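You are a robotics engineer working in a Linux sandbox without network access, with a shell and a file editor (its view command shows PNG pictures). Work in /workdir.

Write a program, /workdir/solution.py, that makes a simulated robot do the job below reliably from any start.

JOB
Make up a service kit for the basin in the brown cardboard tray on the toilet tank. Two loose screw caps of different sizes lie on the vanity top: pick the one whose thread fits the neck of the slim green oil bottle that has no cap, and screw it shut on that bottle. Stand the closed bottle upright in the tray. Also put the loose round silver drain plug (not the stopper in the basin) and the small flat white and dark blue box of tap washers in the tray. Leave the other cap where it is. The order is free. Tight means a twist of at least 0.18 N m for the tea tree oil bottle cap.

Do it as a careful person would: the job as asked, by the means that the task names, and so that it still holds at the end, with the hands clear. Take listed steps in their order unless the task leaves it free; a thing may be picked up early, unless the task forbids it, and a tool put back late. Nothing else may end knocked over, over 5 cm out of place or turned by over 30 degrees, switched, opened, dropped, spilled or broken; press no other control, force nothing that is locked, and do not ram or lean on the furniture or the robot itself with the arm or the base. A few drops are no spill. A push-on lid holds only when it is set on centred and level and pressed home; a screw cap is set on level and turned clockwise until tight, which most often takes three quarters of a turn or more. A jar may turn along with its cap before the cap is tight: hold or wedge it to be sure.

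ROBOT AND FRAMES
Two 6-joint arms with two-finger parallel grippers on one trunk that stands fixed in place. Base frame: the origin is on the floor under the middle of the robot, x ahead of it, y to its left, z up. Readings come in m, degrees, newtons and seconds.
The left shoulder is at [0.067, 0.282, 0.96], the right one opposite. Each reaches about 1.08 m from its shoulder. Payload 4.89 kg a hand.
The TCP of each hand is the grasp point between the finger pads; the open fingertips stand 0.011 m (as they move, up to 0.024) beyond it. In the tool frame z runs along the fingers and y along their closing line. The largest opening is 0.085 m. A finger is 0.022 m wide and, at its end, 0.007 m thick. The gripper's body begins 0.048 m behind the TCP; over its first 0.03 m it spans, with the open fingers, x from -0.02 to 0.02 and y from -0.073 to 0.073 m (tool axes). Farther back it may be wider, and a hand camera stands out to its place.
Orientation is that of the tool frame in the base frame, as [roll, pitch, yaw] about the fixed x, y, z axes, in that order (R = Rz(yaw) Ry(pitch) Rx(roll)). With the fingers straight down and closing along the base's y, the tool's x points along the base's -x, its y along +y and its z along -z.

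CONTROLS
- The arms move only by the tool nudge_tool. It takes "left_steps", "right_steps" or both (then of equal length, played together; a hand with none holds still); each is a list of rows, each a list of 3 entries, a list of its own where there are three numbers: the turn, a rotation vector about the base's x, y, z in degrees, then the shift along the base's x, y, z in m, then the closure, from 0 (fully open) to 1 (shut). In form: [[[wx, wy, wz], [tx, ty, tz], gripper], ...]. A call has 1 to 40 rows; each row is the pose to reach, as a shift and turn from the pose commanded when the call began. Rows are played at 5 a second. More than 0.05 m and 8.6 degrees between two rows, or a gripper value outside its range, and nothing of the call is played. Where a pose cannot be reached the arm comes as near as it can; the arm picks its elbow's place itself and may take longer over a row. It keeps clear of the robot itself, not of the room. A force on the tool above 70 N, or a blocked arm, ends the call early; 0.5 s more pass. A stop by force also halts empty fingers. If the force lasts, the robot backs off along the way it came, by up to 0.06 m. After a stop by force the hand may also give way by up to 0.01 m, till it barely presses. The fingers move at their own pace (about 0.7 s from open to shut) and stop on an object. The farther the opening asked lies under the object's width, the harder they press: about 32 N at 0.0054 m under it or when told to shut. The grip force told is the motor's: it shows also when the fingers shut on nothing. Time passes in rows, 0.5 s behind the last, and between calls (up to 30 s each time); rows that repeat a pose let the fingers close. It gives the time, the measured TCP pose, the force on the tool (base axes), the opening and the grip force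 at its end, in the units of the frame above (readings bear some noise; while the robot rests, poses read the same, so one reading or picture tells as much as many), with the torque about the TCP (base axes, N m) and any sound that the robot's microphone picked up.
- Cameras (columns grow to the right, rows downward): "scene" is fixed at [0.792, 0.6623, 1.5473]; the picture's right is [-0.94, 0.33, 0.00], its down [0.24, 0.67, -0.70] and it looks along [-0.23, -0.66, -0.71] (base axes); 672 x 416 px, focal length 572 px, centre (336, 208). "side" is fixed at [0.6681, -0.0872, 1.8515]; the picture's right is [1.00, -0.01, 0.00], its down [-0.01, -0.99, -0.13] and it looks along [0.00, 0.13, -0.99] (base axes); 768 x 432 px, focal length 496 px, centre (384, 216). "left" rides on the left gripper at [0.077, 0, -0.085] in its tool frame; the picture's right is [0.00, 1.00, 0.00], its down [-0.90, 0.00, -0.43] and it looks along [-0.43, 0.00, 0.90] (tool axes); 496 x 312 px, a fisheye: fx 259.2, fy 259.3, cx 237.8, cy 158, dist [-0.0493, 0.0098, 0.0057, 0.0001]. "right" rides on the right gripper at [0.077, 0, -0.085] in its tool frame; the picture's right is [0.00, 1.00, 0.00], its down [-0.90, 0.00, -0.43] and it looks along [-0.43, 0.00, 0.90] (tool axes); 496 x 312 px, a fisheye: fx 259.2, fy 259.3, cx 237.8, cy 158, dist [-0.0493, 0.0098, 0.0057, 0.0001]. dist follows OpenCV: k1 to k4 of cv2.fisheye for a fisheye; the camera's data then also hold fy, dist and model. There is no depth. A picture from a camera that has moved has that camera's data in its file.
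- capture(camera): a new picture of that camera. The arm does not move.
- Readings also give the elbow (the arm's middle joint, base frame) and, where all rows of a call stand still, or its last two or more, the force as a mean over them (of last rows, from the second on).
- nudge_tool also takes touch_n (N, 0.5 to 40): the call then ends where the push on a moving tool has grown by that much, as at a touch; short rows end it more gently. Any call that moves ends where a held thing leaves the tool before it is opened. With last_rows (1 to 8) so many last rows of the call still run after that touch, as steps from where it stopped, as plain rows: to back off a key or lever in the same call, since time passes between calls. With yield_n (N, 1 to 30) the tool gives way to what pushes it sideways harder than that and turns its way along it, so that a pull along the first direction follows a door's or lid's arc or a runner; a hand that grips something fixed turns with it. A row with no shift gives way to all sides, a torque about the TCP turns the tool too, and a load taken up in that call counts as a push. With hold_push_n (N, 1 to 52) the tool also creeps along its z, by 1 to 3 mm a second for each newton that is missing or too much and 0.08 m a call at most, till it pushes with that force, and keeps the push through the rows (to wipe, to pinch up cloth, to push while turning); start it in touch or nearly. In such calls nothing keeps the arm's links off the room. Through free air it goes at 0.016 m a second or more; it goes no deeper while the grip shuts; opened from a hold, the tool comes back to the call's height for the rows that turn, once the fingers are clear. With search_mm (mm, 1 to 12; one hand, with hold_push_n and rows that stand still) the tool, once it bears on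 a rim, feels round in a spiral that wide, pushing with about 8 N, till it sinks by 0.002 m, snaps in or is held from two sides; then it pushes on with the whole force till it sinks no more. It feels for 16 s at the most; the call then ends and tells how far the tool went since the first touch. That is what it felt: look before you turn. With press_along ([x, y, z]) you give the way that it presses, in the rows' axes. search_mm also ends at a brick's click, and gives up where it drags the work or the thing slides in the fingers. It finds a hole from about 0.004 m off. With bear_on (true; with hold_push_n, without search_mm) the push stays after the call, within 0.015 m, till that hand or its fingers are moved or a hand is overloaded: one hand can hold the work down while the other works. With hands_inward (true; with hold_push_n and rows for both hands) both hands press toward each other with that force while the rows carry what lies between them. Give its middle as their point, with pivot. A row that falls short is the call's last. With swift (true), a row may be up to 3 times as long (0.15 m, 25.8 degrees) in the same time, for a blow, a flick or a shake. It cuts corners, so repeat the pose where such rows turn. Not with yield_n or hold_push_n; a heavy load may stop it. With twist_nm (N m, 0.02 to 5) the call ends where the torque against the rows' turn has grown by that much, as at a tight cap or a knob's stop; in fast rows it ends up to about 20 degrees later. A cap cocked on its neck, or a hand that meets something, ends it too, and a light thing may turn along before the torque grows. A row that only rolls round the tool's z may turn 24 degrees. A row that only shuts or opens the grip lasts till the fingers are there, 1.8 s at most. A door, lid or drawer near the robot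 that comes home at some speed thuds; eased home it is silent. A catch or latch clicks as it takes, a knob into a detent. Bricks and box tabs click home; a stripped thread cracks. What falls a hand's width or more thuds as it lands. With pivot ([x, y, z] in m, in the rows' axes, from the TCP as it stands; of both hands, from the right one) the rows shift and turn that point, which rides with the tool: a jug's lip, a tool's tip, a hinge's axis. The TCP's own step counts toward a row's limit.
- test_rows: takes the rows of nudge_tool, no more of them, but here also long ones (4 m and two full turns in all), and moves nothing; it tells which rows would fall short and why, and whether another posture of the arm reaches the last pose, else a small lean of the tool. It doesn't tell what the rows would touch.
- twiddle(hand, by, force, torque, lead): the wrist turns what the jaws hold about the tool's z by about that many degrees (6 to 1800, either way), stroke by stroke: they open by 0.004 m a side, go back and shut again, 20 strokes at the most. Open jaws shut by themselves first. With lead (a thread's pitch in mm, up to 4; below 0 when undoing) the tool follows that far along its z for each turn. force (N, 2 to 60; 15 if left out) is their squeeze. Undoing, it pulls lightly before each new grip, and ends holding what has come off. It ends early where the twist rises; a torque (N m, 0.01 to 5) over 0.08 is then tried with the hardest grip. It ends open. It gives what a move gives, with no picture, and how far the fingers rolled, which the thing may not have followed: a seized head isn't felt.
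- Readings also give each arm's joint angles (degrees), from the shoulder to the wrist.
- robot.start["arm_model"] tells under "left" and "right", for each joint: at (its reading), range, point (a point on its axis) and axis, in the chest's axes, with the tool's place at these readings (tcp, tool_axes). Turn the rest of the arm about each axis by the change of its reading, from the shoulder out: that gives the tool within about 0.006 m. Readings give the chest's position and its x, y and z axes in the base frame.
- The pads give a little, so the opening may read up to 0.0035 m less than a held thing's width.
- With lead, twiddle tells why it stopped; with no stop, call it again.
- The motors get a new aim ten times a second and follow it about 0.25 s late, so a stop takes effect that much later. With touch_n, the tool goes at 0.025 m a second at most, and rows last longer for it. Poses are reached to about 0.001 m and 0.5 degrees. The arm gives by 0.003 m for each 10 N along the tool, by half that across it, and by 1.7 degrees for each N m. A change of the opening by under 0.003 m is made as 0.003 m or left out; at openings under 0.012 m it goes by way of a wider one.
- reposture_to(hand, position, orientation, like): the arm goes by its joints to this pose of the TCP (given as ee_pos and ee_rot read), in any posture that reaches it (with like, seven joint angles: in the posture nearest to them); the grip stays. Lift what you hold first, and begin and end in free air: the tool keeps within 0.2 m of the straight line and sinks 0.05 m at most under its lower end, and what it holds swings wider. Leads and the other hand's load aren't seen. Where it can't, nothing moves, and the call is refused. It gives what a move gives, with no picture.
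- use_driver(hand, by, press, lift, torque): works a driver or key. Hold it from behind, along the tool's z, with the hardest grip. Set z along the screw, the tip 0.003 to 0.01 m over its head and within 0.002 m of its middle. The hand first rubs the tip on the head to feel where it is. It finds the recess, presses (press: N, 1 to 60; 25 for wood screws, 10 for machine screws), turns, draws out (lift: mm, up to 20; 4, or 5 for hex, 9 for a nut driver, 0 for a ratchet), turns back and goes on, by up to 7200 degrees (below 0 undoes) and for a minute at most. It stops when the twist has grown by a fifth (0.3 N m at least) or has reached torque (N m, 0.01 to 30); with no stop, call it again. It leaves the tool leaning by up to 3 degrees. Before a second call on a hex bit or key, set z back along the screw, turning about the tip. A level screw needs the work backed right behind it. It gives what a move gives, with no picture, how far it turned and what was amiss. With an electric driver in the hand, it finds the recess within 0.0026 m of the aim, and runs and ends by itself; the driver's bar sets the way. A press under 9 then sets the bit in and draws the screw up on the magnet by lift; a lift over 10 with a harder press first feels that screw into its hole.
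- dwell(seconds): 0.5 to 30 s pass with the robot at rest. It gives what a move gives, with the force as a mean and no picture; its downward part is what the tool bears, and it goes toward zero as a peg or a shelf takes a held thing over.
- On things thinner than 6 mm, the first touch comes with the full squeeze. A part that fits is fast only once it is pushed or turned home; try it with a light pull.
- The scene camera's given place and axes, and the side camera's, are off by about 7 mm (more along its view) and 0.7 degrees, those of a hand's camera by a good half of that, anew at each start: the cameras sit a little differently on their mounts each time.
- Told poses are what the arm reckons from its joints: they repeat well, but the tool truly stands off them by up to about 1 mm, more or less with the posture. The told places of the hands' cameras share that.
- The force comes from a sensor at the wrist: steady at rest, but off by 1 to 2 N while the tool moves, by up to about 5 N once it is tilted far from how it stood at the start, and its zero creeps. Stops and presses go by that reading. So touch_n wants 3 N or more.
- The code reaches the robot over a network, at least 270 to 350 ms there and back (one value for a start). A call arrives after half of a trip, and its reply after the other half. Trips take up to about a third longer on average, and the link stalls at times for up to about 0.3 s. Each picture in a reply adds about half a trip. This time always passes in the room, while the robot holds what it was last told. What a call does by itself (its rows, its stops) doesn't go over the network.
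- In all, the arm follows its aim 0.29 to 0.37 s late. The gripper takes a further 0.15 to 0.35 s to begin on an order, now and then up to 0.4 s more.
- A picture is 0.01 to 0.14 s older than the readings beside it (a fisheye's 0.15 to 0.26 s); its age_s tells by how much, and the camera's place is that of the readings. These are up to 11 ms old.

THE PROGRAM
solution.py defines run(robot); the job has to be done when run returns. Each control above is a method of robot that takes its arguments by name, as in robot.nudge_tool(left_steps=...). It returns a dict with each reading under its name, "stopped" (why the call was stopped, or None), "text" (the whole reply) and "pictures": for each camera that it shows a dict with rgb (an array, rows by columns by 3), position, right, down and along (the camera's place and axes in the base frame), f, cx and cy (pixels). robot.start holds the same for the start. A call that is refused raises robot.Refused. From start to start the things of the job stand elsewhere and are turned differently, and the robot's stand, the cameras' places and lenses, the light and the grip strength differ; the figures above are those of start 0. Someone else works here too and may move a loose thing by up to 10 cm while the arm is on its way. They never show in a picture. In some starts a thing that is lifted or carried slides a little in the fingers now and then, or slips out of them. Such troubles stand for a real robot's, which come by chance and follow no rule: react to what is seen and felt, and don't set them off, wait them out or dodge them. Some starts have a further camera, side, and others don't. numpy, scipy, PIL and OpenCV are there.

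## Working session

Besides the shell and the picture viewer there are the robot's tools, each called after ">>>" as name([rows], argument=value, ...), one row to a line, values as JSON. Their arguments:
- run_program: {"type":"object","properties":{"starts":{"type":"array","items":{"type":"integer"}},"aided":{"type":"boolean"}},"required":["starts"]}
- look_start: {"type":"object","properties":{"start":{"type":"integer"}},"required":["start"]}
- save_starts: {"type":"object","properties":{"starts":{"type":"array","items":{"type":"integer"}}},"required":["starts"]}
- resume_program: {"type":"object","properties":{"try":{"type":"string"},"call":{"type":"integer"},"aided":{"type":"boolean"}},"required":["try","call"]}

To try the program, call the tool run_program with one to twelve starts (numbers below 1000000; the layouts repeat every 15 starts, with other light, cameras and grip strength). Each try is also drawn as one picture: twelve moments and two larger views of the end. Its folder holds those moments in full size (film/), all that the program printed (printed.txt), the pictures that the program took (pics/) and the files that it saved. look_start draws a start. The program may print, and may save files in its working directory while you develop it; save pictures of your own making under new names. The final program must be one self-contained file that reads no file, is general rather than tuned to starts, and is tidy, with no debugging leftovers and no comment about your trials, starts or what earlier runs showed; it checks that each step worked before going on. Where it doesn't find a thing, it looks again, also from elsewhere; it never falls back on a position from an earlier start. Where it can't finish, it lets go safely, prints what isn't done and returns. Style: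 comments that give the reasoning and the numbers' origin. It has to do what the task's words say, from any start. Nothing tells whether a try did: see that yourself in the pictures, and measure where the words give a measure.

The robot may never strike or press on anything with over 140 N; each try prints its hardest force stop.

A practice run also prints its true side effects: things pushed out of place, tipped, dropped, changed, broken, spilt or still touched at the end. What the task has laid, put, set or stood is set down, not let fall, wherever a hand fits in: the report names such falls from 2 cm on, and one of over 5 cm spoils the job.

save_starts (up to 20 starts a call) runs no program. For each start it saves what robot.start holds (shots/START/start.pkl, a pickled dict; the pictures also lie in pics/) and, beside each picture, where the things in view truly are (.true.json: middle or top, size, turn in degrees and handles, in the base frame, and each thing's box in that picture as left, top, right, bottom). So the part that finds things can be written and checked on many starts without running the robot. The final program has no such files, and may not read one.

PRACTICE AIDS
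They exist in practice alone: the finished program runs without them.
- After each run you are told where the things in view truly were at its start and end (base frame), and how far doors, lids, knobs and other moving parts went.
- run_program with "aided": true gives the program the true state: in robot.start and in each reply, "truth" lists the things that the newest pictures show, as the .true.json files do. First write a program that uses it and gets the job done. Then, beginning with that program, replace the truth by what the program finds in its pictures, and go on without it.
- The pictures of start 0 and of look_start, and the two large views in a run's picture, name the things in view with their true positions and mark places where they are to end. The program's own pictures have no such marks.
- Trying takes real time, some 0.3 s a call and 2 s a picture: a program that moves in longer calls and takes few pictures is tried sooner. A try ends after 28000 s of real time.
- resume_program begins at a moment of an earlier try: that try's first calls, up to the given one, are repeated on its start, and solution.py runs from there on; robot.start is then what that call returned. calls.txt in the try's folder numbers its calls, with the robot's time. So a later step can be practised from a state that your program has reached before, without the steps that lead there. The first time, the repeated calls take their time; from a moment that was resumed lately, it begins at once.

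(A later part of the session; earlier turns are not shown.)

>>> run_program(starts=[224,225,226,227,228,229,230,231,232,233,234,235])

```text
start 224: the program ran to its end; ended at 295 s after 153 calls; force stops 0; side effects: none; picture: runs/039_start224/film.png
truly, at the start (base frame, m): tea tree oil bottle middle [0.508, 0.18, 0.794], turned -90.0 degrees; plug middle [0.654, 0.199, 0.793], turned 22.0 degrees; bulb tray top [0.875, -0.2, 0.723], turned -90.0 degrees; tap washer box middle [0.765, 0.18, 0.792], turned -90.0 degrees; mouthwash bottle cap middle [0.46, 0.24, 0.79], turned -90.0 degrees; tea tree oil bottle cap middle [0.48, 0.15, 0.79], turned -90.0 degrees; soap dispenser pump middle [0.919, 0.358, 0.925], slid to -0.0 (shut 0.0, open 0.014); basin cold tap middle [0.882, 0.472, 0.847], turned to 0.0 degrees (shut 0.0, open 80.0); body mist can cap middle [0.926, 0.255, 1.011], turned -110.0 degrees; body mist can button middle [0.926, 0.255, 1.011], slid to -0.0 (shut 0.0, open 0.003); nail remover bottle cap middle [0.856, 0.181, 0.906], turned -90.0 degrees; face wash tube middle [0.863, 0.242, 0.869], turned -98.0 degrees; serum bottle cap middle [0.887, 0.178, 0.947], turned -90.0 degrees; body mist can cap middle [0.928, 0.212, 1.006], turned -110.0 degrees; argan oil bottle cap middle [0.866, 0.092, 0.941], turned -90.0 degrees; pop-up drain rod middle [0.908, 0.54, 0.864], slid to -0.0 (shut 0.0, open 0.03)
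truly, at the end (base frame, m): tea tree oil bottle middle [0.842, -0.213, 0.796], turned -169.0 degrees; plug middle [0.876, -0.289, 0.737], turned -16.0 degrees; bulb tray top [0.875, -0.2, 0.723], turned -90.0 degrees; tap washer box middle [0.877, -0.124, 0.736], turned -90.0 degrees; mouthwash bottle cap middle [0.46, 0.24, 0.79], turned -90.0 degrees; tea tree oil bottle cap middle [0.842, -0.213, 0.864], turned -118.0 degrees; eye wash bottle cap middle [0.605, 0.836, 0.961], turned -90.0 degrees; lotion bottle cap middle [0.543, 0.854, 0.965], turned 125.0 degrees; toothbrush middle [0.465, 0.837, 0.874], turned -166.0 degrees; hair oil bottle cap middle [0.588, 0.869, 0.963], turned -90.0 degrees; right tip-out tray middle [0.457, 0.339, 0.649], turned to -0.0 degrees (shut 0.0, open 42.0); eye wash bottle middle [0.605, 0.836, 0.875], turned -90.0 degrees; lotion bottle middle [0.543, 0.854, 0.877], turned 125.0 degrees; basin cold tap middle [0.882, 0.472, 0.847], turned to 0.0 degrees (shut 0.0, open 80.0); basin stopper middle [0.675, 0.54, 0.66], slid to 0.0 (shut 0.0, open 0.01); deodorant stick cap middle [0.493, 0.892, 0.939], turned -40.0 degrees
truly, parts that move: soap dispenser pump slides from 0 (shut) to 14 (open) mm: -0 at the start, -0 to -0 on the way, -0 at the end; basin cold tap turns from 0 (shut) to 80 (open) degrees: 0 at the start, 0 to 0 on the way, 0 at the end; body mist can button slides from 0 (shut) to 3 (open) mm: -0 at the start, -0 to -0 on the way, -0 at the end; pop-up drain rod slides from 0 (shut) to 30 (open) mm: -0 at the start, -0 to -0 on the way, -0 at the end; right tip-out tray turns from 0 (shut) to 42 (open) degrees: -0 at the start, -0 to -0 on the way, -0 at the end; flush lever turns from 0 (shut) to 35 (open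) degrees: -0 at the start, -0 to -0 on the way, -0 at the end; face wash tube flip lid turns from 0 (shut) to 150 (open) degrees: -0 at the start, -0 to -0 on the way, -0 at the end; basin stopper slides from 0 (shut) to 10 (open) mm: 0 at the start, 0 to 0 on the way, 0 at the end
The plug is in the tray.
The closed bottle is in the tray.
The box is in the tray.

start 225: the program ran to its end; ended at 273 s after 159 calls; force stops 0; side effects: none; picture: runs/039_start225/film.png
truly, at the start (base frame, m): tea tree oil bottle middle [0.508, 0.18, 0.794], turned -90.0 degrees; plug middle [0.647, 0.173, 0.793], turned 110.0 degrees; bulb tray top [0.875, -0.2, 0.723], turned -90.0 degrees; tap washer box middle [0.765, 0.18, 0.792], turned -90.0 degrees; basin cold tap middle [0.882, 0.472, 0.847], turned to 0.0 degrees (shut 0.0, open 80.0); soap dispenser pump middle [0.919, 0.358, 0.925], slid to -0.0 (shut 0.0, open 0.014); pop-up drain rod middle [0.908, 0.54, 0.864], slid to -0.0 (shut 0.0, open 0.03); body mist can cap middle [0.926, 0.255, 1.011], turned -110.0 degrees; body mist can button middle [0.926, 0.255, 1.011], slid to -0.0 (shut 0.0, open 0.003); face wash tube middle [0.863, 0.242, 0.869], turned -98.0 degrees; basin hot tap middle [0.882, 0.608, 0.847], turned to 0.0 degrees (shut 0.0, open 80.0); soap dispenser middle [0.922, 0.348, 0.841], turned -160.0 degrees; nail remover bottle cap middle [0.856, 0.181, 0.906], turned -90.0 degrees; argan oil bottle cap middle [0.866, 0.092, 0.941], turned -90.0 degrees; body mist can middle [0.926, 0.255, 0.893], turned -110.0 degrees; body mist can cap middle [0.928, 0.212, 1.006], turned -110.0 degrees
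truly, at the end (base frame, m): tea tree oil bottle middle [0.852, -0.205, 0.796], turned -173.0 degrees; plug middle [0.878, -0.285, 0.737], turned 76.0 degrees; bulb tray top [0.875, -0.2, 0.723], turned -90.0 degrees; tap washer box middle [0.875, -0.119, 0.736], turned -89.0 degrees; mouthwash bottle cap middle [0.46, 0.24, 0.79], turned -90.0 degrees; tea tree oil bottle cap middle [0.852, -0.205, 0.864], turned -123.0 degrees; right tip-out tray middle [0.457, 0.339, 0.649], turned to -0.0 degrees (shut 0.0, open 42.0); basin cold tap middle [0.882, 0.472, 0.847], turned to 0.0 degrees (shut 0.0, open 80.0); basin stopper middle [0.675, 0.54, 0.66], slid to 0.0 (shut 0.0, open 0.01)
truly, parts that move: basin cold tap turns from 0 (shut) to 80 (open) degrees: 0 at the start, 0 to 0 on the way, 0 at the end; soap dispenser pump slides from 0 (shut) to 14 (open) mm: -0 at the start, -0 to -0 on the way, -0 at the end; pop-up drain rod slides from 0 (shut) to 30 (open) mm: -0 at the start, -0 to -0 on the way, -0 at the end; body mist can button slides from 0 (shut) to 3 (open) mm: -0 at the start, -0 to -0 on the way, -0 at the end; basin hot tap turns from 0 (shut) to 80 (open) degrees: 0 at the start, 0 to 0 on the way, 0 at the end; flush lever turns from 0 (shut) to 35 (open) degrees: -0 at the start, -0 to -0 on the way, -0 at the end; basin stopper slides from 0 (shut) to 10 (open) mm: 0 at the start, 0 to 0 on the way, 0 at the end; face wash tube flip lid turns from 0 (shut) to 150 (open) degrees: -0 at the start, -0 to -0 on the way, -0 at the end
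The plug is in the tray.
The closed bottle is in the tray.
The box is in the tray.

start 226: the program ran to its end; ended at 282 s after 162 calls; force stops 0; side effects: none; picture: runs/039_start226/film.png
truly, at the start (base frame, m): tea tree oil bottle middle [0.508, 0.18, 0.794], turned -90.0 degrees; plug middle [0.66, 0.242, 0.793], turned 125.0 degrees; bulb tray top [0.875, -0.2, 0.723], turned -90.0 degrees; tap washer box middle [0.765, 0.18, 0.792], turned -90.0 degrees; mouthwash bottle cap middle [0.46, 0.24, 0.79], turned -90.0 degrees; tea tree oil bottle cap middle [0.48, 0.15, 0.79], turned -90.0 degrees; right tip-out tray middle [0.457, 0.339, 0.649], turned to -0.0 degrees (shut 0.0, open 42.0); nail remover bottle cap middle [0.856, 0.181, 0.906], turned -90.0 degrees; face wash tube middle [0.863, 0.242, 0.869], turned -98.0 degrees; nail remover bottle middle [0.856, 0.181, 0.847], turned -90.0 degrees; bulb tray middle [0.875, -0.2, 0.737], turned -90.0 degrees; serum bottle cap middle [0.887, 0.178, 0.947], turned -90.0 degrees; soap dispenser pump middle [0.919, 0.358, 0.925], slid to -0.0 (shut 0.0, open 0.014); flush lever middle [0.766, -0.111, 0.64], turned to -0.0 degrees (shut 0.0, open 35.0); argan oil bottle cap middle [0.866, 0.092, 0.941], turned -90.0 degrees; body mist can button middle [0.926, 0.255, 1.011], slid to -0.0 (shut 0.0, open 0.003)
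truly, at the end (base frame, m): tea tree oil bottle middle [0.857, -0.208, 0.796], turned -167.0 degrees; plug middle [0.876, -0.288, 0.737], turned 86.0 degrees; bulb tray top [0.875, -0.2, 0.723], turned -90.0 degrees; tap washer box middle [0.873, -0.123, 0.736], turned -90.0 degrees; mouthwash bottle cap middle [0.46, 0.24, 0.79], turned -90.0 degrees; tea tree oil bottle cap middle [0.857, -0.208, 0.864], turned -119.0 degrees; right tip-out tray middle [0.457, 0.339, 0.649], turned to -0.0 degrees (shut 0.0, open 42.0); basin cold tap middle [0.882, 0.472, 0.847], turned to 0.0 degrees (shut 0.0, open 80.0); basin stopper middle [0.675, 0.54, 0.66], slid to 0.0 (shut 0.0, open 0.01)
truly, parts that move: right tip-out tray turns from 0 (shut) to 42 (open) degrees: -0 at the start, -0 to -0 on the way, -0 at the end; soap dispenser pump slides from 0 (shut) to 14 (open) mm: -0 at the start, -0 to -0 on the way, -0 at the end; flush lever turns from 0 (shut) to 35 (open) degrees: -0 at the start, -0 to -0 on the way, -0 at the end; body mist can button slides from 0 (shut) to 3 (open) mm: -0 at the start, -0 to -0 on the way, -0 at the end; basin cold tap turns from 0 (shut) to 80 (open) degrees: 0 at the start, 0 to 0 on the way, 0 at the end; basin stopper slides from 0 (shut) to 10 (open) mm: 0 at the start, 0 to 0 on the way, 0 at the end; face wash tube flip lid turns from 0 (shut) to 150 (open) degrees: -0 at the start, -0 to -0 on the way, -0 at the end
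The plug is in the tray.
The closed bottle is in the tray.
The box is in the tray.

start 227: the program ran to its end; ended at 265 s after 156 calls; force stops 0; side effects: none; picture: runs/039_start227/film.png
truly, at the start (base frame, m): tea tree oil bottle middle [0.458, 0.13, 0.794], turned -90.0 degrees; plug middle [0.596, 0.092, 0.793], turned -34.0 degrees; bulb tray top [0.825, -0.25, 0.723], turned -90.0 degrees; tap washer box middle [0.715, 0.13, 0.792], turned -90.0 degrees; nail remover bottle cap middle [0.806, 0.131, 0.906], turned -90.0 degrees; serum bottle cap middle [0.837, 0.128, 0.947], turned -90.0 degrees; body mist can cap middle [0.876, 0.205, 1.011], turned -110.0 degrees; body mist can button middle [0.876, 0.205, 1.011], slid to -0.0 (shut 0.0, open 0.003); face wash tube middle [0.813, 0.192, 0.869], turned -98.0 degrees; body mist can cap middle [0.878, 0.162, 1.006], turned -110.0 degrees; body mist can button middle [0.878, 0.162, 1.009], slid to -0.0 (shut 0.0, open 0.003); soap dispenser pump middle [0.869, 0.308, 0.925], slid to -0.0 (shut 0.0, open 0.014); nail remover bottle middle [0.806, 0.131, 0.847], turned -90.0 degrees; body mist can middle [0.876, 0.205, 0.893], turned -110.0 degrees; hair oil bottle cap middle [0.883, 0.11, 0.999], turned -105.0 degrees; argan oil bottle cap middle [0.816, 0.042, 0.941], turned -90.0 degrees
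truly, at the end (base frame, m): tea tree oil bottle middle [0.809, -0.257, 0.796], turned 167.0 degrees; plug middle [0.829, -0.337, 0.737], turned -68.0 degrees; bulb tray top [0.825, -0.25, 0.723], turned -90.0 degrees; tap washer box middle [0.828, -0.17, 0.736], turned -90.0 degrees; tea tree oil bottle cap middle [0.809, -0.257, 0.864], turned -122.0 degrees; mouthwash bottle cap middle [0.41, 0.19, 0.79], turned -90.0 degrees; basin cold tap middle [0.832, 0.422, 0.847], turned to 0.0 degrees (shut 0.0, open 80.0); argan oil bottle cap middle [0.816, 0.042, 0.941], turned -90.0 degrees; basin hot tap middle [0.832, 0.558, 0.847], turned to 0.0 degrees (shut 0.0, open 80.0); pop-up drain rod middle [0.858, 0.49, 0.864], slid to -0.0 (shut 0.0, open 0.03); basin stopper middle [0.625, 0.49, 0.66], slid to 0.0 (shut 0.0, open 0.01); aloe gel bottle cap middle [0.852, 0.031, 0.967], turned -90.0 degrees; body spray middle [0.678, 0.816, 0.904], turned -94.0 degrees; soap dispenser pump middle [0.869, 0.308, 0.925], slid to -0.0 (shut 0.0, open 0.014); toothbrush middle [0.781, 0.736, 0.865], turned -124.0 degrees; argan oil bottle middle [0.816, 0.042, 0.872], turned -90.0 degrees
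truly, parts that move: body mist can button slides from 0 (shut) to 3 (open) mm: -0 at the start, -0 to -0 on the way, -0 at the end; soap dispenser pump slides from 0 (shut) to 14 (open) mm: -0 at the start, -0 to -0 on the way, -0 at the end; basin cold tap turns from 0 (shut) to 80 (open) degrees: 0 at the start, 0 to 0 on the way, 0 at the end; basin hot tap turns from 0 (shut) to 80 (open) degrees: 0 at the start, 0 to 0 on the way, 0 at the end; pop-up drain rod slides from 0 (shut) to 30 (open) mm: -0 at the start, -0 to -0 on the way, -0 at the end; basin stopper slides from 0 (shut) to 10 (open) mm: 0 at the start, 0 to 0 on the way, 0 at the end; flush lever turns from 0 (shut) to 35 (open) degrees: -0 at the start, -0 to -0 on the way, -0 at the end; face wash tube flip lid turns from 0 (shut) to 150 (open) degrees: -0 at the start, -0 to -0 on the way, -0 at the end
The plug is in the tray.
The closed bottle is in the tray.
The box is in the tray.

start 228: the program ran to its end; ended at 289 s after 151 calls; force stops 0; side effects: none; picture: runs/039_start228/film.png
truly, at the start (base frame, m): tea tree oil bottle middle [0.508, 0.18, 0.794], turned -90.0 degrees; plug middle [0.652, 0.206, 0.793], turned -93.0 degrees; bulb tray top [0.875, -0.2, 0.723], turned -90.0 degrees; tap washer box middle [0.758, 0.139, 0.792], turned -120.0 degrees; mouthwash bottle cap middle [0.46, 0.24, 0.79], turned -90.0 degrees; soap dispenser pump middle [0.919, 0.358, 0.925], slid to -0.0 (shut 0.0, open 0.014); body mist can cap middle [0.926, 0.255, 1.011], turned -110.0 degrees; body mist can button middle [0.926, 0.255, 1.011], slid to -0.0 (shut 0.0, open 0.003); nail remover bottle cap middle [0.856, 0.181, 0.906], turned -90.0 degrees;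 face wash tube middle [0.863, 0.242, 0.869], turned -98.0 degrees; basin cold tap middle [0.882, 0.472, 0.847], turned to 0.0 degrees (shut 0.0, open 80.0); serum bottle cap middle [0.887, 0.178, 0.947], turned -90.0 degrees; body mist can cap middle [0.928, 0.212, 1.006], turned -110.0 degrees; body mist can button middle [0.928, 0.212, 1.009], slid to -0.0 (shut 0.0, open 0.003); tea tree oil bottle cap middle [0.48, 0.15, 0.79], turned -90.0 degrees; body mist can middle [0.926, 0.255, 0.893], turned -110.0 degrees
truly, at the end (base frame, m): tea tree oil bottle middle [0.856, -0.207, 0.796], turned -165.0 degrees; plug middle [0.876, -0.286, 0.737], turned -131.0 degrees; bulb tray top [0.875, -0.2, 0.723], turned -90.0 degrees; tap washer box middle [0.875, -0.119, 0.736], turned -90.0 degrees; mouthwash bottle cap middle [0.46, 0.24, 0.79], turned -90.0 degrees; tea tree oil bottle cap middle [0.856, -0.207, 0.864], turned -118.0 degrees; right tip-out tray middle [0.457, 0.339, 0.649], turned to -0.0 degrees (shut 0.0, open 42.0); basin cold tap middle [0.882, 0.472, 0.847], turned to 0.0 degrees (shut 0.0, open 80.0); basin stopper middle [0.675, 0.54, 0.66], slid to 0.0 (shut 0.0, open 0.01)
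truly, parts that move: soap dispenser pump slides from 0 (shut) to 14 (open) mm: -0 at the start, -0 to -0 on the way, -0 at the end; body mist can button slides from 0 (shut) to 3 (open) mm: -0 at the start, -0 to -0 on the way, -0 at the end; basin cold tap turns from 0 (shut) to 80 (open) degrees: 0 at the start, 0 to 0 on the way, 0 at the end; right tip-out tray turns from 0 (shut) to 42 (open) degrees: -0 at the start, -0 to -0 on the way, -0 at the end; basin stopper slides from 0 (shut) to 10 (open) mm: 0 at the start, 0 to 0 on the way, 0 at the end; flush lever turns from 0 (shut) to 35 (open) degrees: -0 at the start, -0 to -0 on the way, -0 at the end; face wash tube flip lid turns from 0 (shut) to 150 (open) degrees: -0 at the start, -0 to -0 on the way, -0 at the end
The plug is in the tray.
The closed bottle is in the tray.
The box is in the tray.

start 229: the program ran to its end; ended at 294 s after 159 calls; force stops 0; side effects: none; picture: runs/039_start229/film.png
truly, at the start (base frame, m): tea tree oil bottle middle [0.508, 0.13, 0.794], turned -90.0 degrees; plug middle [0.636, 0.107, 0.793], turned -164.0 degrees; bulb tray top [0.875, -0.25, 0.723], turned -90.0 degrees; tap washer box middle [0.765, 0.13, 0.792], turned -90.0 degrees; soap dispenser pump middle [0.919, 0.308, 0.925], slid to -0.0 (shut 0.0, open 0.014); body mist can cap middle [0.926, 0.205, 1.011], turned -110.0 degrees; basin cold tap middle [0.882, 0.422, 0.847], turned to 0.0 degrees (shut 0.0, open 80.0); body mist can cap middle [0.928, 0.162, 1.006], turned -110.0 degrees; nail remover bottle cap middle [0.856, 0.131, 0.906], turned -90.0 degrees; face wash tube middle [0.863, 0.192, 0.869], turned -98.0 degrees; serum bottle cap middle [0.887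, 0.128, 0.947], turned -90.0 degrees; body mist can middle [0.926, 0.205, 0.893], turned -110.0 degrees; pop-up drain rod middle [0.908, 0.49, 0.864], slid to -0.0 (shut 0.0, open 0.03); soap dispenser middle [0.922, 0.298, 0.841], turned -160.0 degrees; hair oil bottle cap middle [0.933, 0.11, 0.999], turned -105.0 degrees; nail remover bottle middle [0.856, 0.131, 0.847], turned -90.0 degrees
truly, at the end (base frame, m): tea tree oil bottle middle [0.858, -0.258, 0.796], turned -168.0 degrees; plug middle [0.877, -0.337, 0.737], turned 163.0 degrees; bulb tray top [0.875, -0.25, 0.723], turned -90.0 degrees; tap washer box middle [0.875, -0.172, 0.736], turned -90.0 degrees; lotion bottle cap middle [0.543, 0.804, 0.965], turned 125.0 degrees; mouthwash bottle cap middle [0.46, 0.19, 0.79], turned -90.0 degrees; deodorant stick cap middle [0.493, 0.842, 0.939], turned -40.0 degrees; tea tree oil bottle cap middle [0.858, -0.258, 0.864], turned -120.0 degrees; deodorant stick cap middle [0.529, 0.866, 0.945], turned -28.0 degrees; mouthwash bottle middle [0.675, 0.795, 0.873], turned -70.0 degrees; body spray cap middle [0.728, 0.816, 1.0], turned -94.0 degrees; basin stopper middle [0.675, 0.49, 0.66], slid to 0.0 (shut 0.0, open 0.01); argan oil bottle cap middle [0.866, 0.042, 0.941], turned -90.0 degrees; basin cold tap middle [0.882, 0.422, 0.847], turned to 0.0 degrees (shut 0.0, open 80.0); deodorant stick middle [0.529, 0.866, 0.871], turned -28.0 degrees; toiletry caddy middle [0.615, 0.834, 0.852], turned -93.0 degrees
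truly, parts that move: soap dispenser pump slides from 0 (shut) to 14 (open) mm: -0 at the start, -0 to -0 on the way, -0 at the end; basin cold tap turns from 0 (shut) to 80 (open) degrees: 0 at the start, 0 to 0 on the way, 0 at the end; pop-up drain rod slides from 0 (shut) to 30 (open) mm: -0 at the start, -0 to -0 on the way, -0 at the end; basin stopper slides from 0 (shut) to 10 (open) mm: 0 at the start, 0 to 0 on the way, 0 at the end; right tip-out tray turns from 0 (shut) to 42 (open) degrees: -0 at the start, -0 to -0 on the way, -0 at the end; flush lever turns from 0 (shut) to 35 (open) degrees: -0 at the start, -0 to -0 on the way, -0 at the end; face wash tube flip lid turns from 0 (shut) to 150 (open) degrees: -0 at the start, -0 to -0 on the way, -0 at the end
The plug is in the tray.
The closed bottle is in the tray.
The box is in the tray.

start 230: the program ran to its end; ended at 338 s after 186 calls; force stops 0; side effects: none; picture: runs/039_start230/film.png
truly, at the start (base frame, m): tea tree oil bottle middle [0.508, 0.18, 0.794], turned -90.0 degrees; plug middle [0.655, 0.236, 0.793], turned 111.0 degrees; bulb tray top [0.875, -0.2, 0.723], turned -90.0 degrees; tap washer box middle [0.765, 0.18, 0.792], turned -90.0 degrees; mouthwash bottle cap middle [0.46, 0.24, 0.79], turned -90.0 degrees; tea tree oil bottle cap middle [0.48, 0.15, 0.79], turned -90.0 degrees; nail remover bottle cap middle [0.856, 0.181, 0.906], turned -90.0 degrees; argan oil bottle cap middle [0.866, 0.092, 0.941], turned -90.0 degrees; soap dispenser pump middle [0.919, 0.358, 0.925], slid to -0.0 (shut 0.0, open 0.014); face wash tube middle [0.863, 0.242, 0.869], turned -98.0 degrees; aloe gel bottle cap middle [0.902, 0.081, 0.967],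 turned -90.0 degrees; body mist can cap middle [0.926, 0.255, 1.011], turned -110.0 degrees; body mist can button middle [0.926, 0.255, 1.011], slid to -0.0 (shut 0.0, open 0.003); serum bottle cap middle [0.887, 0.178, 0.947], turned -90.0 degrees; basin cold tap middle [0.882, 0.472, 0.847], turned to 0.0 degrees (shut 0.0, open 80.0); body mist can cap middle [0.928, 0.212, 1.006], turned -110.0 degrees
truly, at the end (base frame, m): tea tree oil bottle middle [0.857, -0.212, 0.796], turned 106.0 degrees; plug middle [0.878, -0.292, 0.737], turned 72.0 degrees; bulb tray top [0.875, -0.2, 0.723], turned -90.0 degrees; tap washer box middle [0.879, -0.126, 0.736], turned -90.0 degrees; mouthwash bottle cap middle [0.46, 0.24, 0.79], turned -90.0 degrees; tea tree oil bottle cap middle [0.857, -0.212, 0.864], turned -120.0 degrees; right tip-out tray middle [0.457, 0.339, 0.649], turned to -0.0 degrees (shut 0.0, open 42.0); basin cold tap middle [0.882, 0.472, 0.847], turned to 0.0 degrees (shut 0.0, open 80.0); basin stopper middle [0.675, 0.54, 0.66], slid to 0.0 (shut 0.0, open 0.01)
truly, parts that move: soap dispenser pump slides from 0 (shut) to 14 (open) mm: -0 at the start, -0 to -0 on the way, -0 at the end; body mist can button slides from 0 (shut) to 3 (open) mm: -0 at the start, -0 to -0 on the way, -0 at the end; basin cold tap turns from 0 (shut) to 80 (open) degrees: 0 at the start, 0 to 0 on the way, 0 at the end; right tip-out tray turns from 0 (shut) to 42 (open) degrees: -0 at the start, -0 to -0 on the way, -0 at the end; basin stopper slides from 0 (shut) to 10 (open) mm: 0 at the start, 0 to 0 on the way, 0 at the end; flush lever turns from 0 (shut) to 35 (open) degrees: -0 at the start, -0 to -0 on the way, -0 at the end; face wash tube flip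 lid turns from 0 (shut) to 150 (open) degrees: -0 at the start, -0 to -0 on the way, -0 at the end
Setback: the bottle slipped out.
Setback: the bottle slipped out.
The plug is in the tray.
The closed bottle is in the tray.
The box is in the tray.

start 231: the program ran to its end; ended at 270 s after 147 calls; force stops 0; side effects: none; picture: runs/039_start231/film.png
truly, at the start (base frame, m): tea tree oil bottle middle [0.508, 0.18, 0.794], turned -90.0 degrees; plug middle [0.652, 0.215, 0.793], turned 174.0 degrees; bulb tray top [0.875, -0.2, 0.723], turned -90.0 degrees; tap washer box middle [0.747, 0.201, 0.792], turned -97.0 degrees; mouthwash bottle cap middle [0.46, 0.24, 0.79], turned -90.0 degrees; tea tree oil bottle cap middle [0.48, 0.15, 0.79], turned -90.0 degrees; argan oil bottle cap middle [0.866, 0.092, 0.941], turned -90.0 degrees; basin cold tap middle [0.882, 0.472, 0.847], turned to 0.0 degrees (shut 0.0, open 80.0); soap dispenser pump middle [0.919, 0.358, 0.925], slid to -0.0 (shut 0.0, open 0.014); face wash tube middle [0.863, 0.242, 0.869], turned -98.0 degrees; right tip-out tray middle [0.457, 0.339, 0.649], turned to -0.0 degrees (shut 0.0, open 42.0); nail remover bottle cap middle [0.856, 0.181, 0.906], turned -90.0 degrees; aloe gel bottle cap middle [0.902, 0.081, 0.967], turned -90.0 degrees; body mist can cap middle [0.926, 0.255, 1.011], turned -110.0 degrees; body mist can button middle [0.926, 0.255, 1.011], slid to -0.0 (shut 0.0, open 0.003); basin stopper middle [0.675, 0.54, 0.66], slid to 0.0 (shut 0.0, open 0.01)
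truly, at the end (base frame, m): tea tree oil bottle middle [0.857, -0.205, 0.796], turned -177.0 degrees; plug middle [0.877, -0.285, 0.737], turned 136.0 degrees; bulb tray top [0.875, -0.2, 0.723], turned -90.0 degrees; tap washer box middle [0.877, -0.119, 0.736], turned -90.0 degrees; mouthwash bottle cap middle [0.46, 0.24, 0.79], turned -90.0 degrees; tea tree oil bottle cap middle [0.857, -0.205, 0.864], turned -123.0 degrees; right tip-out tray middle [0.457, 0.339, 0.649], turned to -0.0 degrees (shut 0.0, open 42.0); basin cold tap middle [0.882, 0.472, 0.847], turned to 0.0 degrees (shut 0.0, open 80.0); basin stopper middle [0.675, 0.54, 0.66], slid to 0.0 (shut 0.0, open 0.01)
truly, parts that move: basin cold tap turns from 0 (shut) to 80 (open) degrees: 0 at the start, 0 to 0 on the way, 0 at the end; soap dispenser pump slides from 0 (shut) to 14 (open) mm: -0 at the start, -0 to -0 on the way, -0 at the end; right tip-out tray turns from 0 (shut) to 42 (open) degrees: -0 at the start, -0 to -0 on the way, -0 at the end; body mist can button slides from 0 (shut) to 3 (open) mm: -0 at the start, -0 to -0 on the way, -0 at the end; basin stopper slides from 0 (shut) to 10 (open) mm: 0 at the start, 0 to 0 on the way, 0 at the end; flush lever turns from 0 (shut) to 35 (open) degrees: -0 at the start, -0 to -0 on the way, -0 at the end; face wash tube flip lid turns from 0 (shut) to 150 (open) degrees: -0 at the start, -0 to -0 on the way, -0 at the end
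The plug is in the tray.
The closed bottle is in the tray.
The box is in the tray.

start 232: the program ran to its end; ended at 282 s after 153 calls; force stops 0; side effects: none; picture: runs/039_start232/film.png
truly, at the start (base frame, m): tea tree oil bottle middle [0.508, 0.18, 0.794], turned -90.0 degrees; plug middle [0.577, 0.253, 0.793], turned -75.0 degrees; bulb tray top [0.875, -0.2, 0.723], turned -90.0 degrees; tap washer box middle [0.765, 0.18, 0.792], turned -90.0 degrees; mouthwash bottle cap middle [0.46, 0.24, 0.79], turned -90.0 degrees; tea tree oil bottle cap middle [0.48, 0.15, 0.79], turned -90.0 degrees; argan oil bottle cap middle [0.866, 0.092, 0.941], turned -90.0 degrees; aloe gel bottle cap middle [0.902, 0.081, 0.967], turned -90.0 degrees; argan oil bottle middle [0.866, 0.092, 0.872], turned -90.0 degrees; nail remover bottle cap middle [0.856, 0.181, 0.906], turned -90.0 degrees; aloe gel bottle middle [0.902, 0.081, 0.88], turned -90.0 degrees; bulb tray middle [0.875, -0.2, 0.737], turned -90.0 degrees; serum bottle cap middle [0.887, 0.178, 0.947], turned -90.0 degrees; body mist can cap middle [0.926, 0.255, 1.011], turned -110.0 degrees; body mist can button middle [0.926, 0.255, 1.011], slid to -0.0 (shut 0.0, open 0.003); flush lever middle [0.766, -0.111, 0.64], turned to -0.0 degrees (shut 0.0, open 35.0)
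truly, at the end (base frame, m): tea tree oil bottle middle [0.856, -0.209, 0.796], turned -174.0 degrees; plug middle [0.876, -0.289, 0.737], turned -118.0 degrees; bulb tray top [0.875, -0.2, 0.723], turned -90.0 degrees; tap washer box middle [0.875, -0.122, 0.736], turned -89.0 degrees; mouthwash bottle cap middle [0.46, 0.24, 0.79], turned -90.0 degrees; tea tree oil bottle cap middle [0.856, -0.209, 0.864], turned -120.0 degrees; right tip-out tray middle [0.457, 0.339, 0.649], turned to -0.0 degrees (shut 0.0, open 42.0); basin cold tap middle [0.882, 0.472, 0.847], turned to 0.0 degrees (shut 0.0, open 80.0); basin stopper middle [0.675, 0.54, 0.66], slid to 0.0 (shut 0.0, open 0.01)
truly, parts that move: body mist can button slides from 0 (shut) to 3 (open) mm: -0 at the start, -0 to -0 on the way, -0 at the end; flush lever turns from 0 (shut) to 35 (open) degrees: -0 at the start, -0 to -0 on the way, -0 at the end; right tip-out tray turns from 0 (shut) to 42 (open) degrees: -0 at the start, -0 to -0 on the way, -0 at the end; basin cold tap turns from 0 (shut) to 80 (open) degrees: 0 at the start, 0 to 0 on the way, 0 at the end; basin stopper slides from 0 (shut) to 10 (open) mm: 0 at the start, 0 to 0 on the way, 0 at the end; face wash tube flip lid turns from 0 (shut) to 150 (open) degrees: -0 at the start, -0 to -0 on the way, -0 at the end
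The plug is in the tray.
The closed bottle is in the tray.
The box is in the tray.

start 233: the program ran to its end; ended at 282 s after 155 calls; force stops 0; side effects: none; picture: runs/039_start233/film.png
truly, at the start (base frame, m): tea tree oil bottle middle [0.458, 0.18, 0.794], turned -90.0 degrees; plug middle [0.509, 0.26, 0.793], turned -84.0 degrees; bulb tray top [0.825, -0.2, 0.723], turned -90.0 degrees; tap washer box middle [0.627, 0.156, 0.792], turned -108.0 degrees; body mist can cap middle [0.876, 0.255, 1.011], turned -110.0 degrees; body mist can cap middle [0.878, 0.212, 1.006], turned -110.0 degrees; body mist can button middle [0.878, 0.212, 1.009], slid to -0.0 (shut 0.0, open 0.003); serum bottle cap middle [0.837, 0.178, 0.947], turned -90.0 degrees; nail remover bottle cap middle [0.806, 0.181, 0.906], turned -90.0 degrees; soap dispenser pump middle [0.869, 0.358, 0.925], slid to -0.0 (shut 0.0, open 0.014); face wash tube middle [0.813, 0.242, 0.869], turned -98.0 degrees; hair oil bottle cap middle [0.883, 0.16, 0.999], turned -105.0 degrees; body mist can middle [0.876, 0.255, 0.893], turned -110.0 degrees; argan oil bottle cap middle [0.816, 0.092, 0.941], turned -90.0 degrees; nail remover bottle middle [0.806, 0.181, 0.847], turned -90.0 degrees; body mist can middle [0.878, 0.212, 0.892], turned -110.0 degrees
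truly, at the end (base frame, m): tea tree oil bottle middle [0.806, -0.21, 0.796], turned 165.0 degrees; plug middle [0.827, -0.289, 0.737], turned -131.0 degrees; bulb tray top [0.825, -0.2, 0.723], turned -90.0 degrees; tap washer box middle [0.827, -0.124, 0.736], turned -90.0 degrees; tea tree oil bottle cap middle [0.806, -0.21, 0.864], turned -117.0 degrees; mouthwash bottle cap middle [0.41, 0.24, 0.79], turned -90.0 degrees; basin cold tap middle [0.832, 0.472, 0.847], turned to 0.0 degrees (shut 0.0, open 80.0); soap dispenser pump middle [0.869, 0.358, 0.925], slid to -0.0 (shut 0.0, open 0.014); pop-up drain rod middle [0.858, 0.54, 0.864], slid to -0.0 (shut 0.0, open 0.03); basin hot tap middle [0.832, 0.608, 0.847], turned to 0.0 degrees (shut 0.0, open 80.0); basin stopper middle [0.625, 0.54, 0.66], slid to 0.0 (shut 0.0, open 0.01); argan oil bottle cap middle [0.816, 0.092, 0.941], turned -90.0 degrees; right tip-out tray middle [0.407, 0.339, 0.649], turned to -0.0 degrees (shut 0.0, open 42.0); face wash tube middle [0.813, 0.242, 0.869], turned -98.0 degrees; body mist can cap middle [0.876, 0.255, 1.011], turned -110.0 degrees; aloe gel bottle cap middle [0.852, 0.081, 0.967], turned -90.0 degrees
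truly, parts that move: body mist can button slides from 0 (shut) to 3 (open) mm: -0 at the start, -0 to -0 on the way, -0 at the end; soap dispenser pump slides from 0 (shut) to 14 (open) mm: -0 at the start, -0 to -0 on the way, -0 at the end; basin cold tap turns from 0 (shut) to 80 (open) degrees: 0 at the start, 0 to 0 on the way, 0 at the end; pop-up drain rod slides from 0 (shut) to 30 (open) mm: -0 at the start, -0 to -0 on the way, -0 at the end; basin hot tap turns from 0 (shut) to 80 (open) degrees: 0 at the start, 0 to 0 on the way, 0 at the end; basin stopper slides from 0 (shut) to 10 (open) mm: 0 at the start, 0 to 0 on the way, 0 at the end; right tip-out tray turns from 0 (shut) to 42 (open) degrees: -0 at the start, -0 to -0 on the way, -0 at the end; flush lever turns from 0 (shut) to 35 (open) degrees: -0 at the start, -0 to -0 on the way, -0 at the end
The plug is in the tray.
The closed bottle is in the tray.
The box is in the tray.

start 234: the program ran to its end; ended at 427 s after 226 calls; force stops 0; side effects: none; picture: runs/039_start234/film.png
truly, at the start (base frame, m): tea tree oil bottle middle [0.508, 0.18, 0.794], turned -90.0 degrees; plug middle [0.659, 0.161, 0.793], turned 158.0 degrees; bulb tray top [0.875, -0.2, 0.723], turned -90.0 degrees; tap washer box middle [0.765, 0.18, 0.792], turned -90.0 degrees; mouthwash bottle cap middle [0.46, 0.24, 0.79], turned -90.0 degrees; tea tree oil bottle cap middle [0.48, 0.15, 0.79], turned -90.0 degrees; nail remover bottle cap middle [0.856, 0.181, 0.906], turned -90.0 degrees; right tip-out tray middle [0.457, 0.339, 0.649], turned to -0.0 degrees (shut 0.0, open 42.0); face wash tube middle [0.863, 0.242, 0.869], turned -98.0 degrees; serum bottle cap middle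 [0.887, 0.178, 0.947], turned -90.0 degrees; nail remover bottle middle [0.856, 0.181, 0.847], turned -90.0 degrees; argan oil bottle cap middle [0.866, 0.092, 0.941], turned -90.0 degrees; serum bottle middle [0.887, 0.178, 0.87], turned -90.0 degrees; argan oil bottle middle [0.866, 0.092, 0.872], turned -90.0 degrees; body mist can button middle [0.926, 0.255, 1.011], slid to -0.0 (shut 0.0, open 0.003); body mist can cap middle [0.926, 0.255, 1.011], turned -110.0 degrees
truly, at the end (base frame, m): tea tree oil bottle middle [0.844, -0.209, 0.796], turned 159.0 degrees; plug middle [0.876, -0.288, 0.737], turned 116.0 degrees; bulb tray top [0.875, -0.2, 0.723], turned -90.0 degrees; tap washer box middle [0.875, -0.122, 0.736], turned -90.0 degrees; mouthwash bottle cap middle [0.46, 0.24, 0.79], turned -90.0 degrees; tea tree oil bottle cap middle [0.844, -0.209, 0.864], turned -119.0 degrees; right tip-out tray middle [0.457, 0.339, 0.649], turned to -0.0 degrees (shut 0.0, open 42.0); basin cold tap middle [0.882, 0.472, 0.847], turned to 0.0 degrees (shut 0.0, open 80.0); basin stopper middle [0.675, 0.54, 0.66], slid to 0.0 (shut 0.0, open 0.01)
truly, parts that move: right tip-out tray turns from 0 (shut) to 42 (open) degrees: -0 at the start, -0 to -0 on the way, -0 at the end; body mist can button slides from 0 (shut) to 3 (open) mm: -0 at the start, -0 to -0 on the way, -0 at the end; basin cold tap turns from 0 (shut) to 80 (open) degrees: 0 at the start, 0 to 0 on the way, 0 at the end; basin stopper slides from 0 (shut) to 10 (open) mm: 0 at the start, 0 to 0 on the way, 0 at the end; soap dispenser pump slides from 0 (shut) to 14 (open) mm: -0 at the start, -0 to -0 on the way, -0 at the end; flush lever turns from 0 (shut) to 35 (open) degrees: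 -0 at the start, -0 to -0 on the way, -0 at the end; face wash tube flip lid turns from 0 (shut) to 150 (open) degrees: -0 at the start, -0 to -0 on the way, -0 at the end
Setback: the bottle slipped out.
Setback: the bottle slipped out.
Setback: the bottle slipped out.
Setback: the bottle slipped out.
The plug is in the tray.
The closed bottle is in the tray.
The box is in the tray.

start 235: the program ran to its end; ended at 279 s after 158 calls; force stops 0; side effects: none; picture: runs/039_start235/film.png
truly, at the start (base frame, m): tea tree oil bottle middle [0.508, 0.23, 0.794], turned -90.0 degrees; plug middle [0.661, 0.257, 0.793], turned -156.0 degrees; bulb tray top [0.875, -0.15, 0.723], turned -90.0 degrees; tap washer box middle [0.765, 0.23, 0.792], turned -90.0 degrees; mouthwash bottle cap middle [0.46, 0.29, 0.79], turned -90.0 degrees; soap dispenser pump middle [0.919, 0.408, 0.925], slid to -0.0 (shut 0.0, open 0.014); face wash tube middle [0.863, 0.292, 0.869], turned -98.0 degrees; nail remover bottle cap middle [0.856, 0.231, 0.906], turned -90.0 degrees; basin cold tap middle [0.882, 0.522, 0.847], turned to 0.0 degrees (shut 0.0, open 80.0); tea tree oil bottle cap middle [0.48, 0.2, 0.79], turned -90.0 degrees; body mist can cap middle [0.926, 0.305, 1.011], turned -110.0 degrees; serum bottle cap middle [0.887, 0.228, 0.947], turned -90.0 degrees; nail remover bottle middle [0.856, 0.231, 0.847], turned -90.0 degrees; body mist can cap middle [0.928, 0.262, 1.006], turned -110.0 degrees; body mist can button middle [0.928, 0.262, 1.009], slid to -0.0 (shut 0.0, open 0.003); body mist can middle [0.926, 0.305, 0.893], turned -110.0 degrees
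truly, at the end (base frame, m): tea tree oil bottle middle [0.858, -0.159, 0.796], turned -162.0 degrees; plug middle [0.877, -0.238, 0.737], turned 164.0 degrees; bulb tray top [0.875, -0.15, 0.723], turned -90.0 degrees; tap washer box middle [0.876, -0.071, 0.736], turned -89.0 degrees; mouthwash bottle cap middle [0.46, 0.29, 0.79], turned -90.0 degrees; tea tree oil bottle cap middle [0.858, -0.159, 0.864], turned -119.0 degrees; right tip-out tray middle [0.457, 0.389, 0.649], turned to -0.0 degrees (shut 0.0, open 42.0); basin cold tap middle [0.882, 0.522, 0.847], turned to 0.0 degrees (shut 0.0, open 80.0); soap dispenser pump middle [0.919, 0.408, 0.925], slid to -0.0 (shut 0.0, open 0.014); basin stopper middle [0.675, 0.59, 0.66], slid to 0.0 (shut 0.0, open 0.01); face wash tube middle [0.863, 0.292, 0.869], turned -98.0 degrees
truly, parts that move: soap dispenser pump slides from 0 (shut) to 14 (open) mm: -0 at the start, -0 to -0 on the way, -0 at the end; basin cold tap turns from 0 (shut) to 80 (open) degrees: 0 at the start, 0 to 0 on the way, 0 at the end; body mist can button slides from 0 (shut) to 3 (open) mm: -0 at the start, -0 to -0 on the way, -0 at the end; right tip-out tray turns from 0 (shut) to 42 (open) degrees: -0 at the start, -0 to -0 on the way, -0 at the end; basin stopper slides from 0 (shut) to 10 (open) mm: 0 at the start, 0 to 0 on the way, 0 at the end; flush lever turns from 0 (shut) to 35 (open) degrees: -0 at the start, -0 to -0 on the way, -0 at the end; face wash tube flip lid turns from 0 (shut) to 150 (open) degrees: -0 at the start, -0 to -0 on the way, -0 at the end
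The plug is in the tray.
The closed bottle is in the tray.
The box is in the tray.
```

View /workdir/runs/039_start234/film.png

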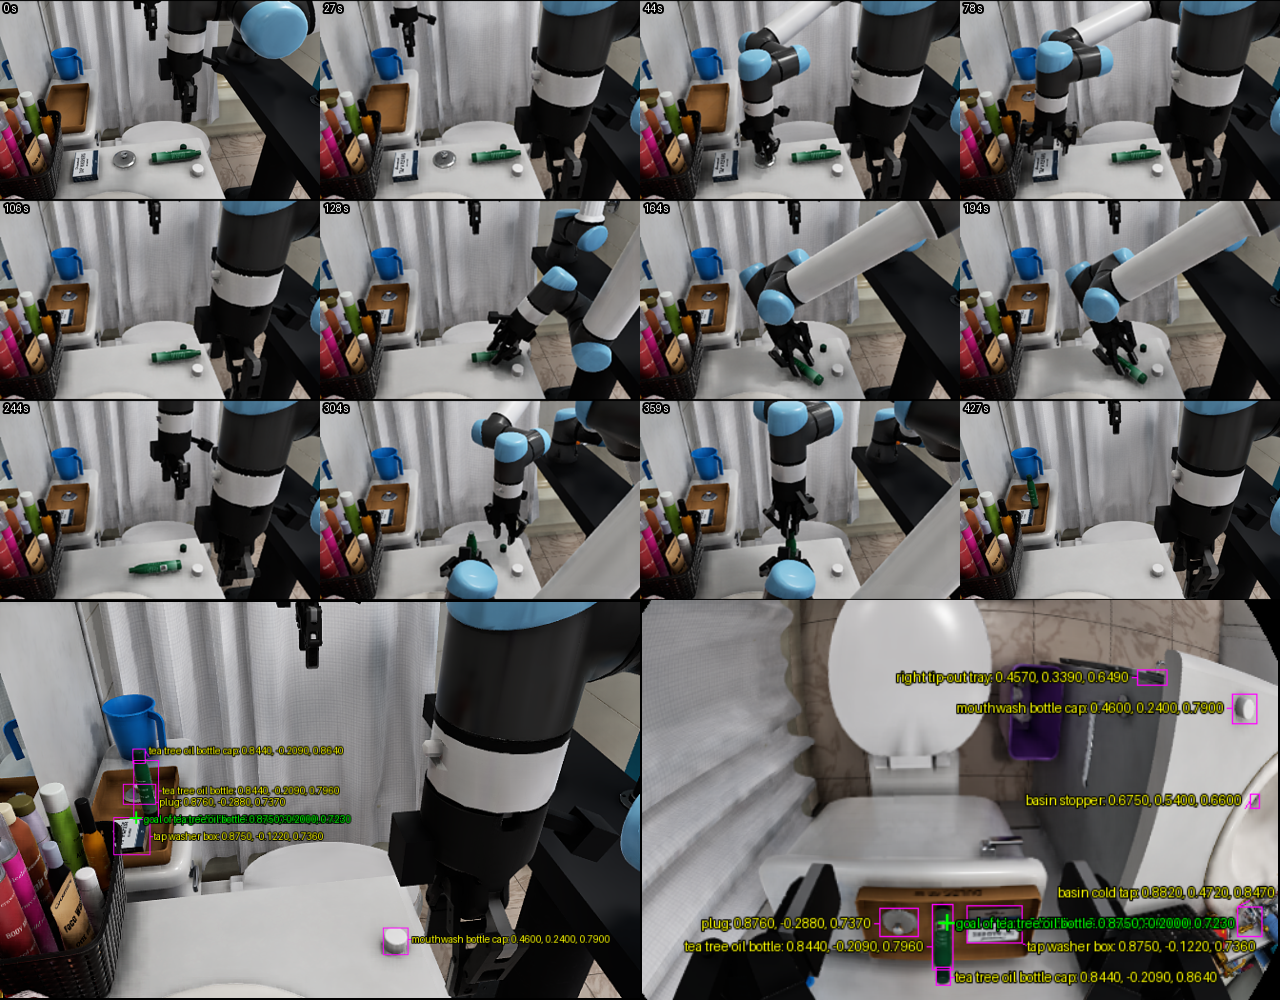

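```bash
cd /workdir && cmp solution.py runs/039_start234/solution.py && cmp solution.py runs/038_start212/solution.py && echo "same file in both batches"; grep -n -iE "dwell" runs/039_start234/calls.txt | tail -8; tail -5 runs/039_start234/calls.txt | cut -c1-400
```

```text
same file in both batches
190:190 371.1 s dwell
191:191 372.4 s dwell
193:193 375.0 s dwell
194:194 376.4 s dwell
195:195 377.7 s dwell
197:197 380.4 s dwell
198:198 381.7 s dwell
199:199 383.1 s dwell
222 420.6 s test_rows
223 421.8 s nudge_tool
224 422.2 s capture
225 423.4 s test_rows
226 426.9 s nudge_tool
```

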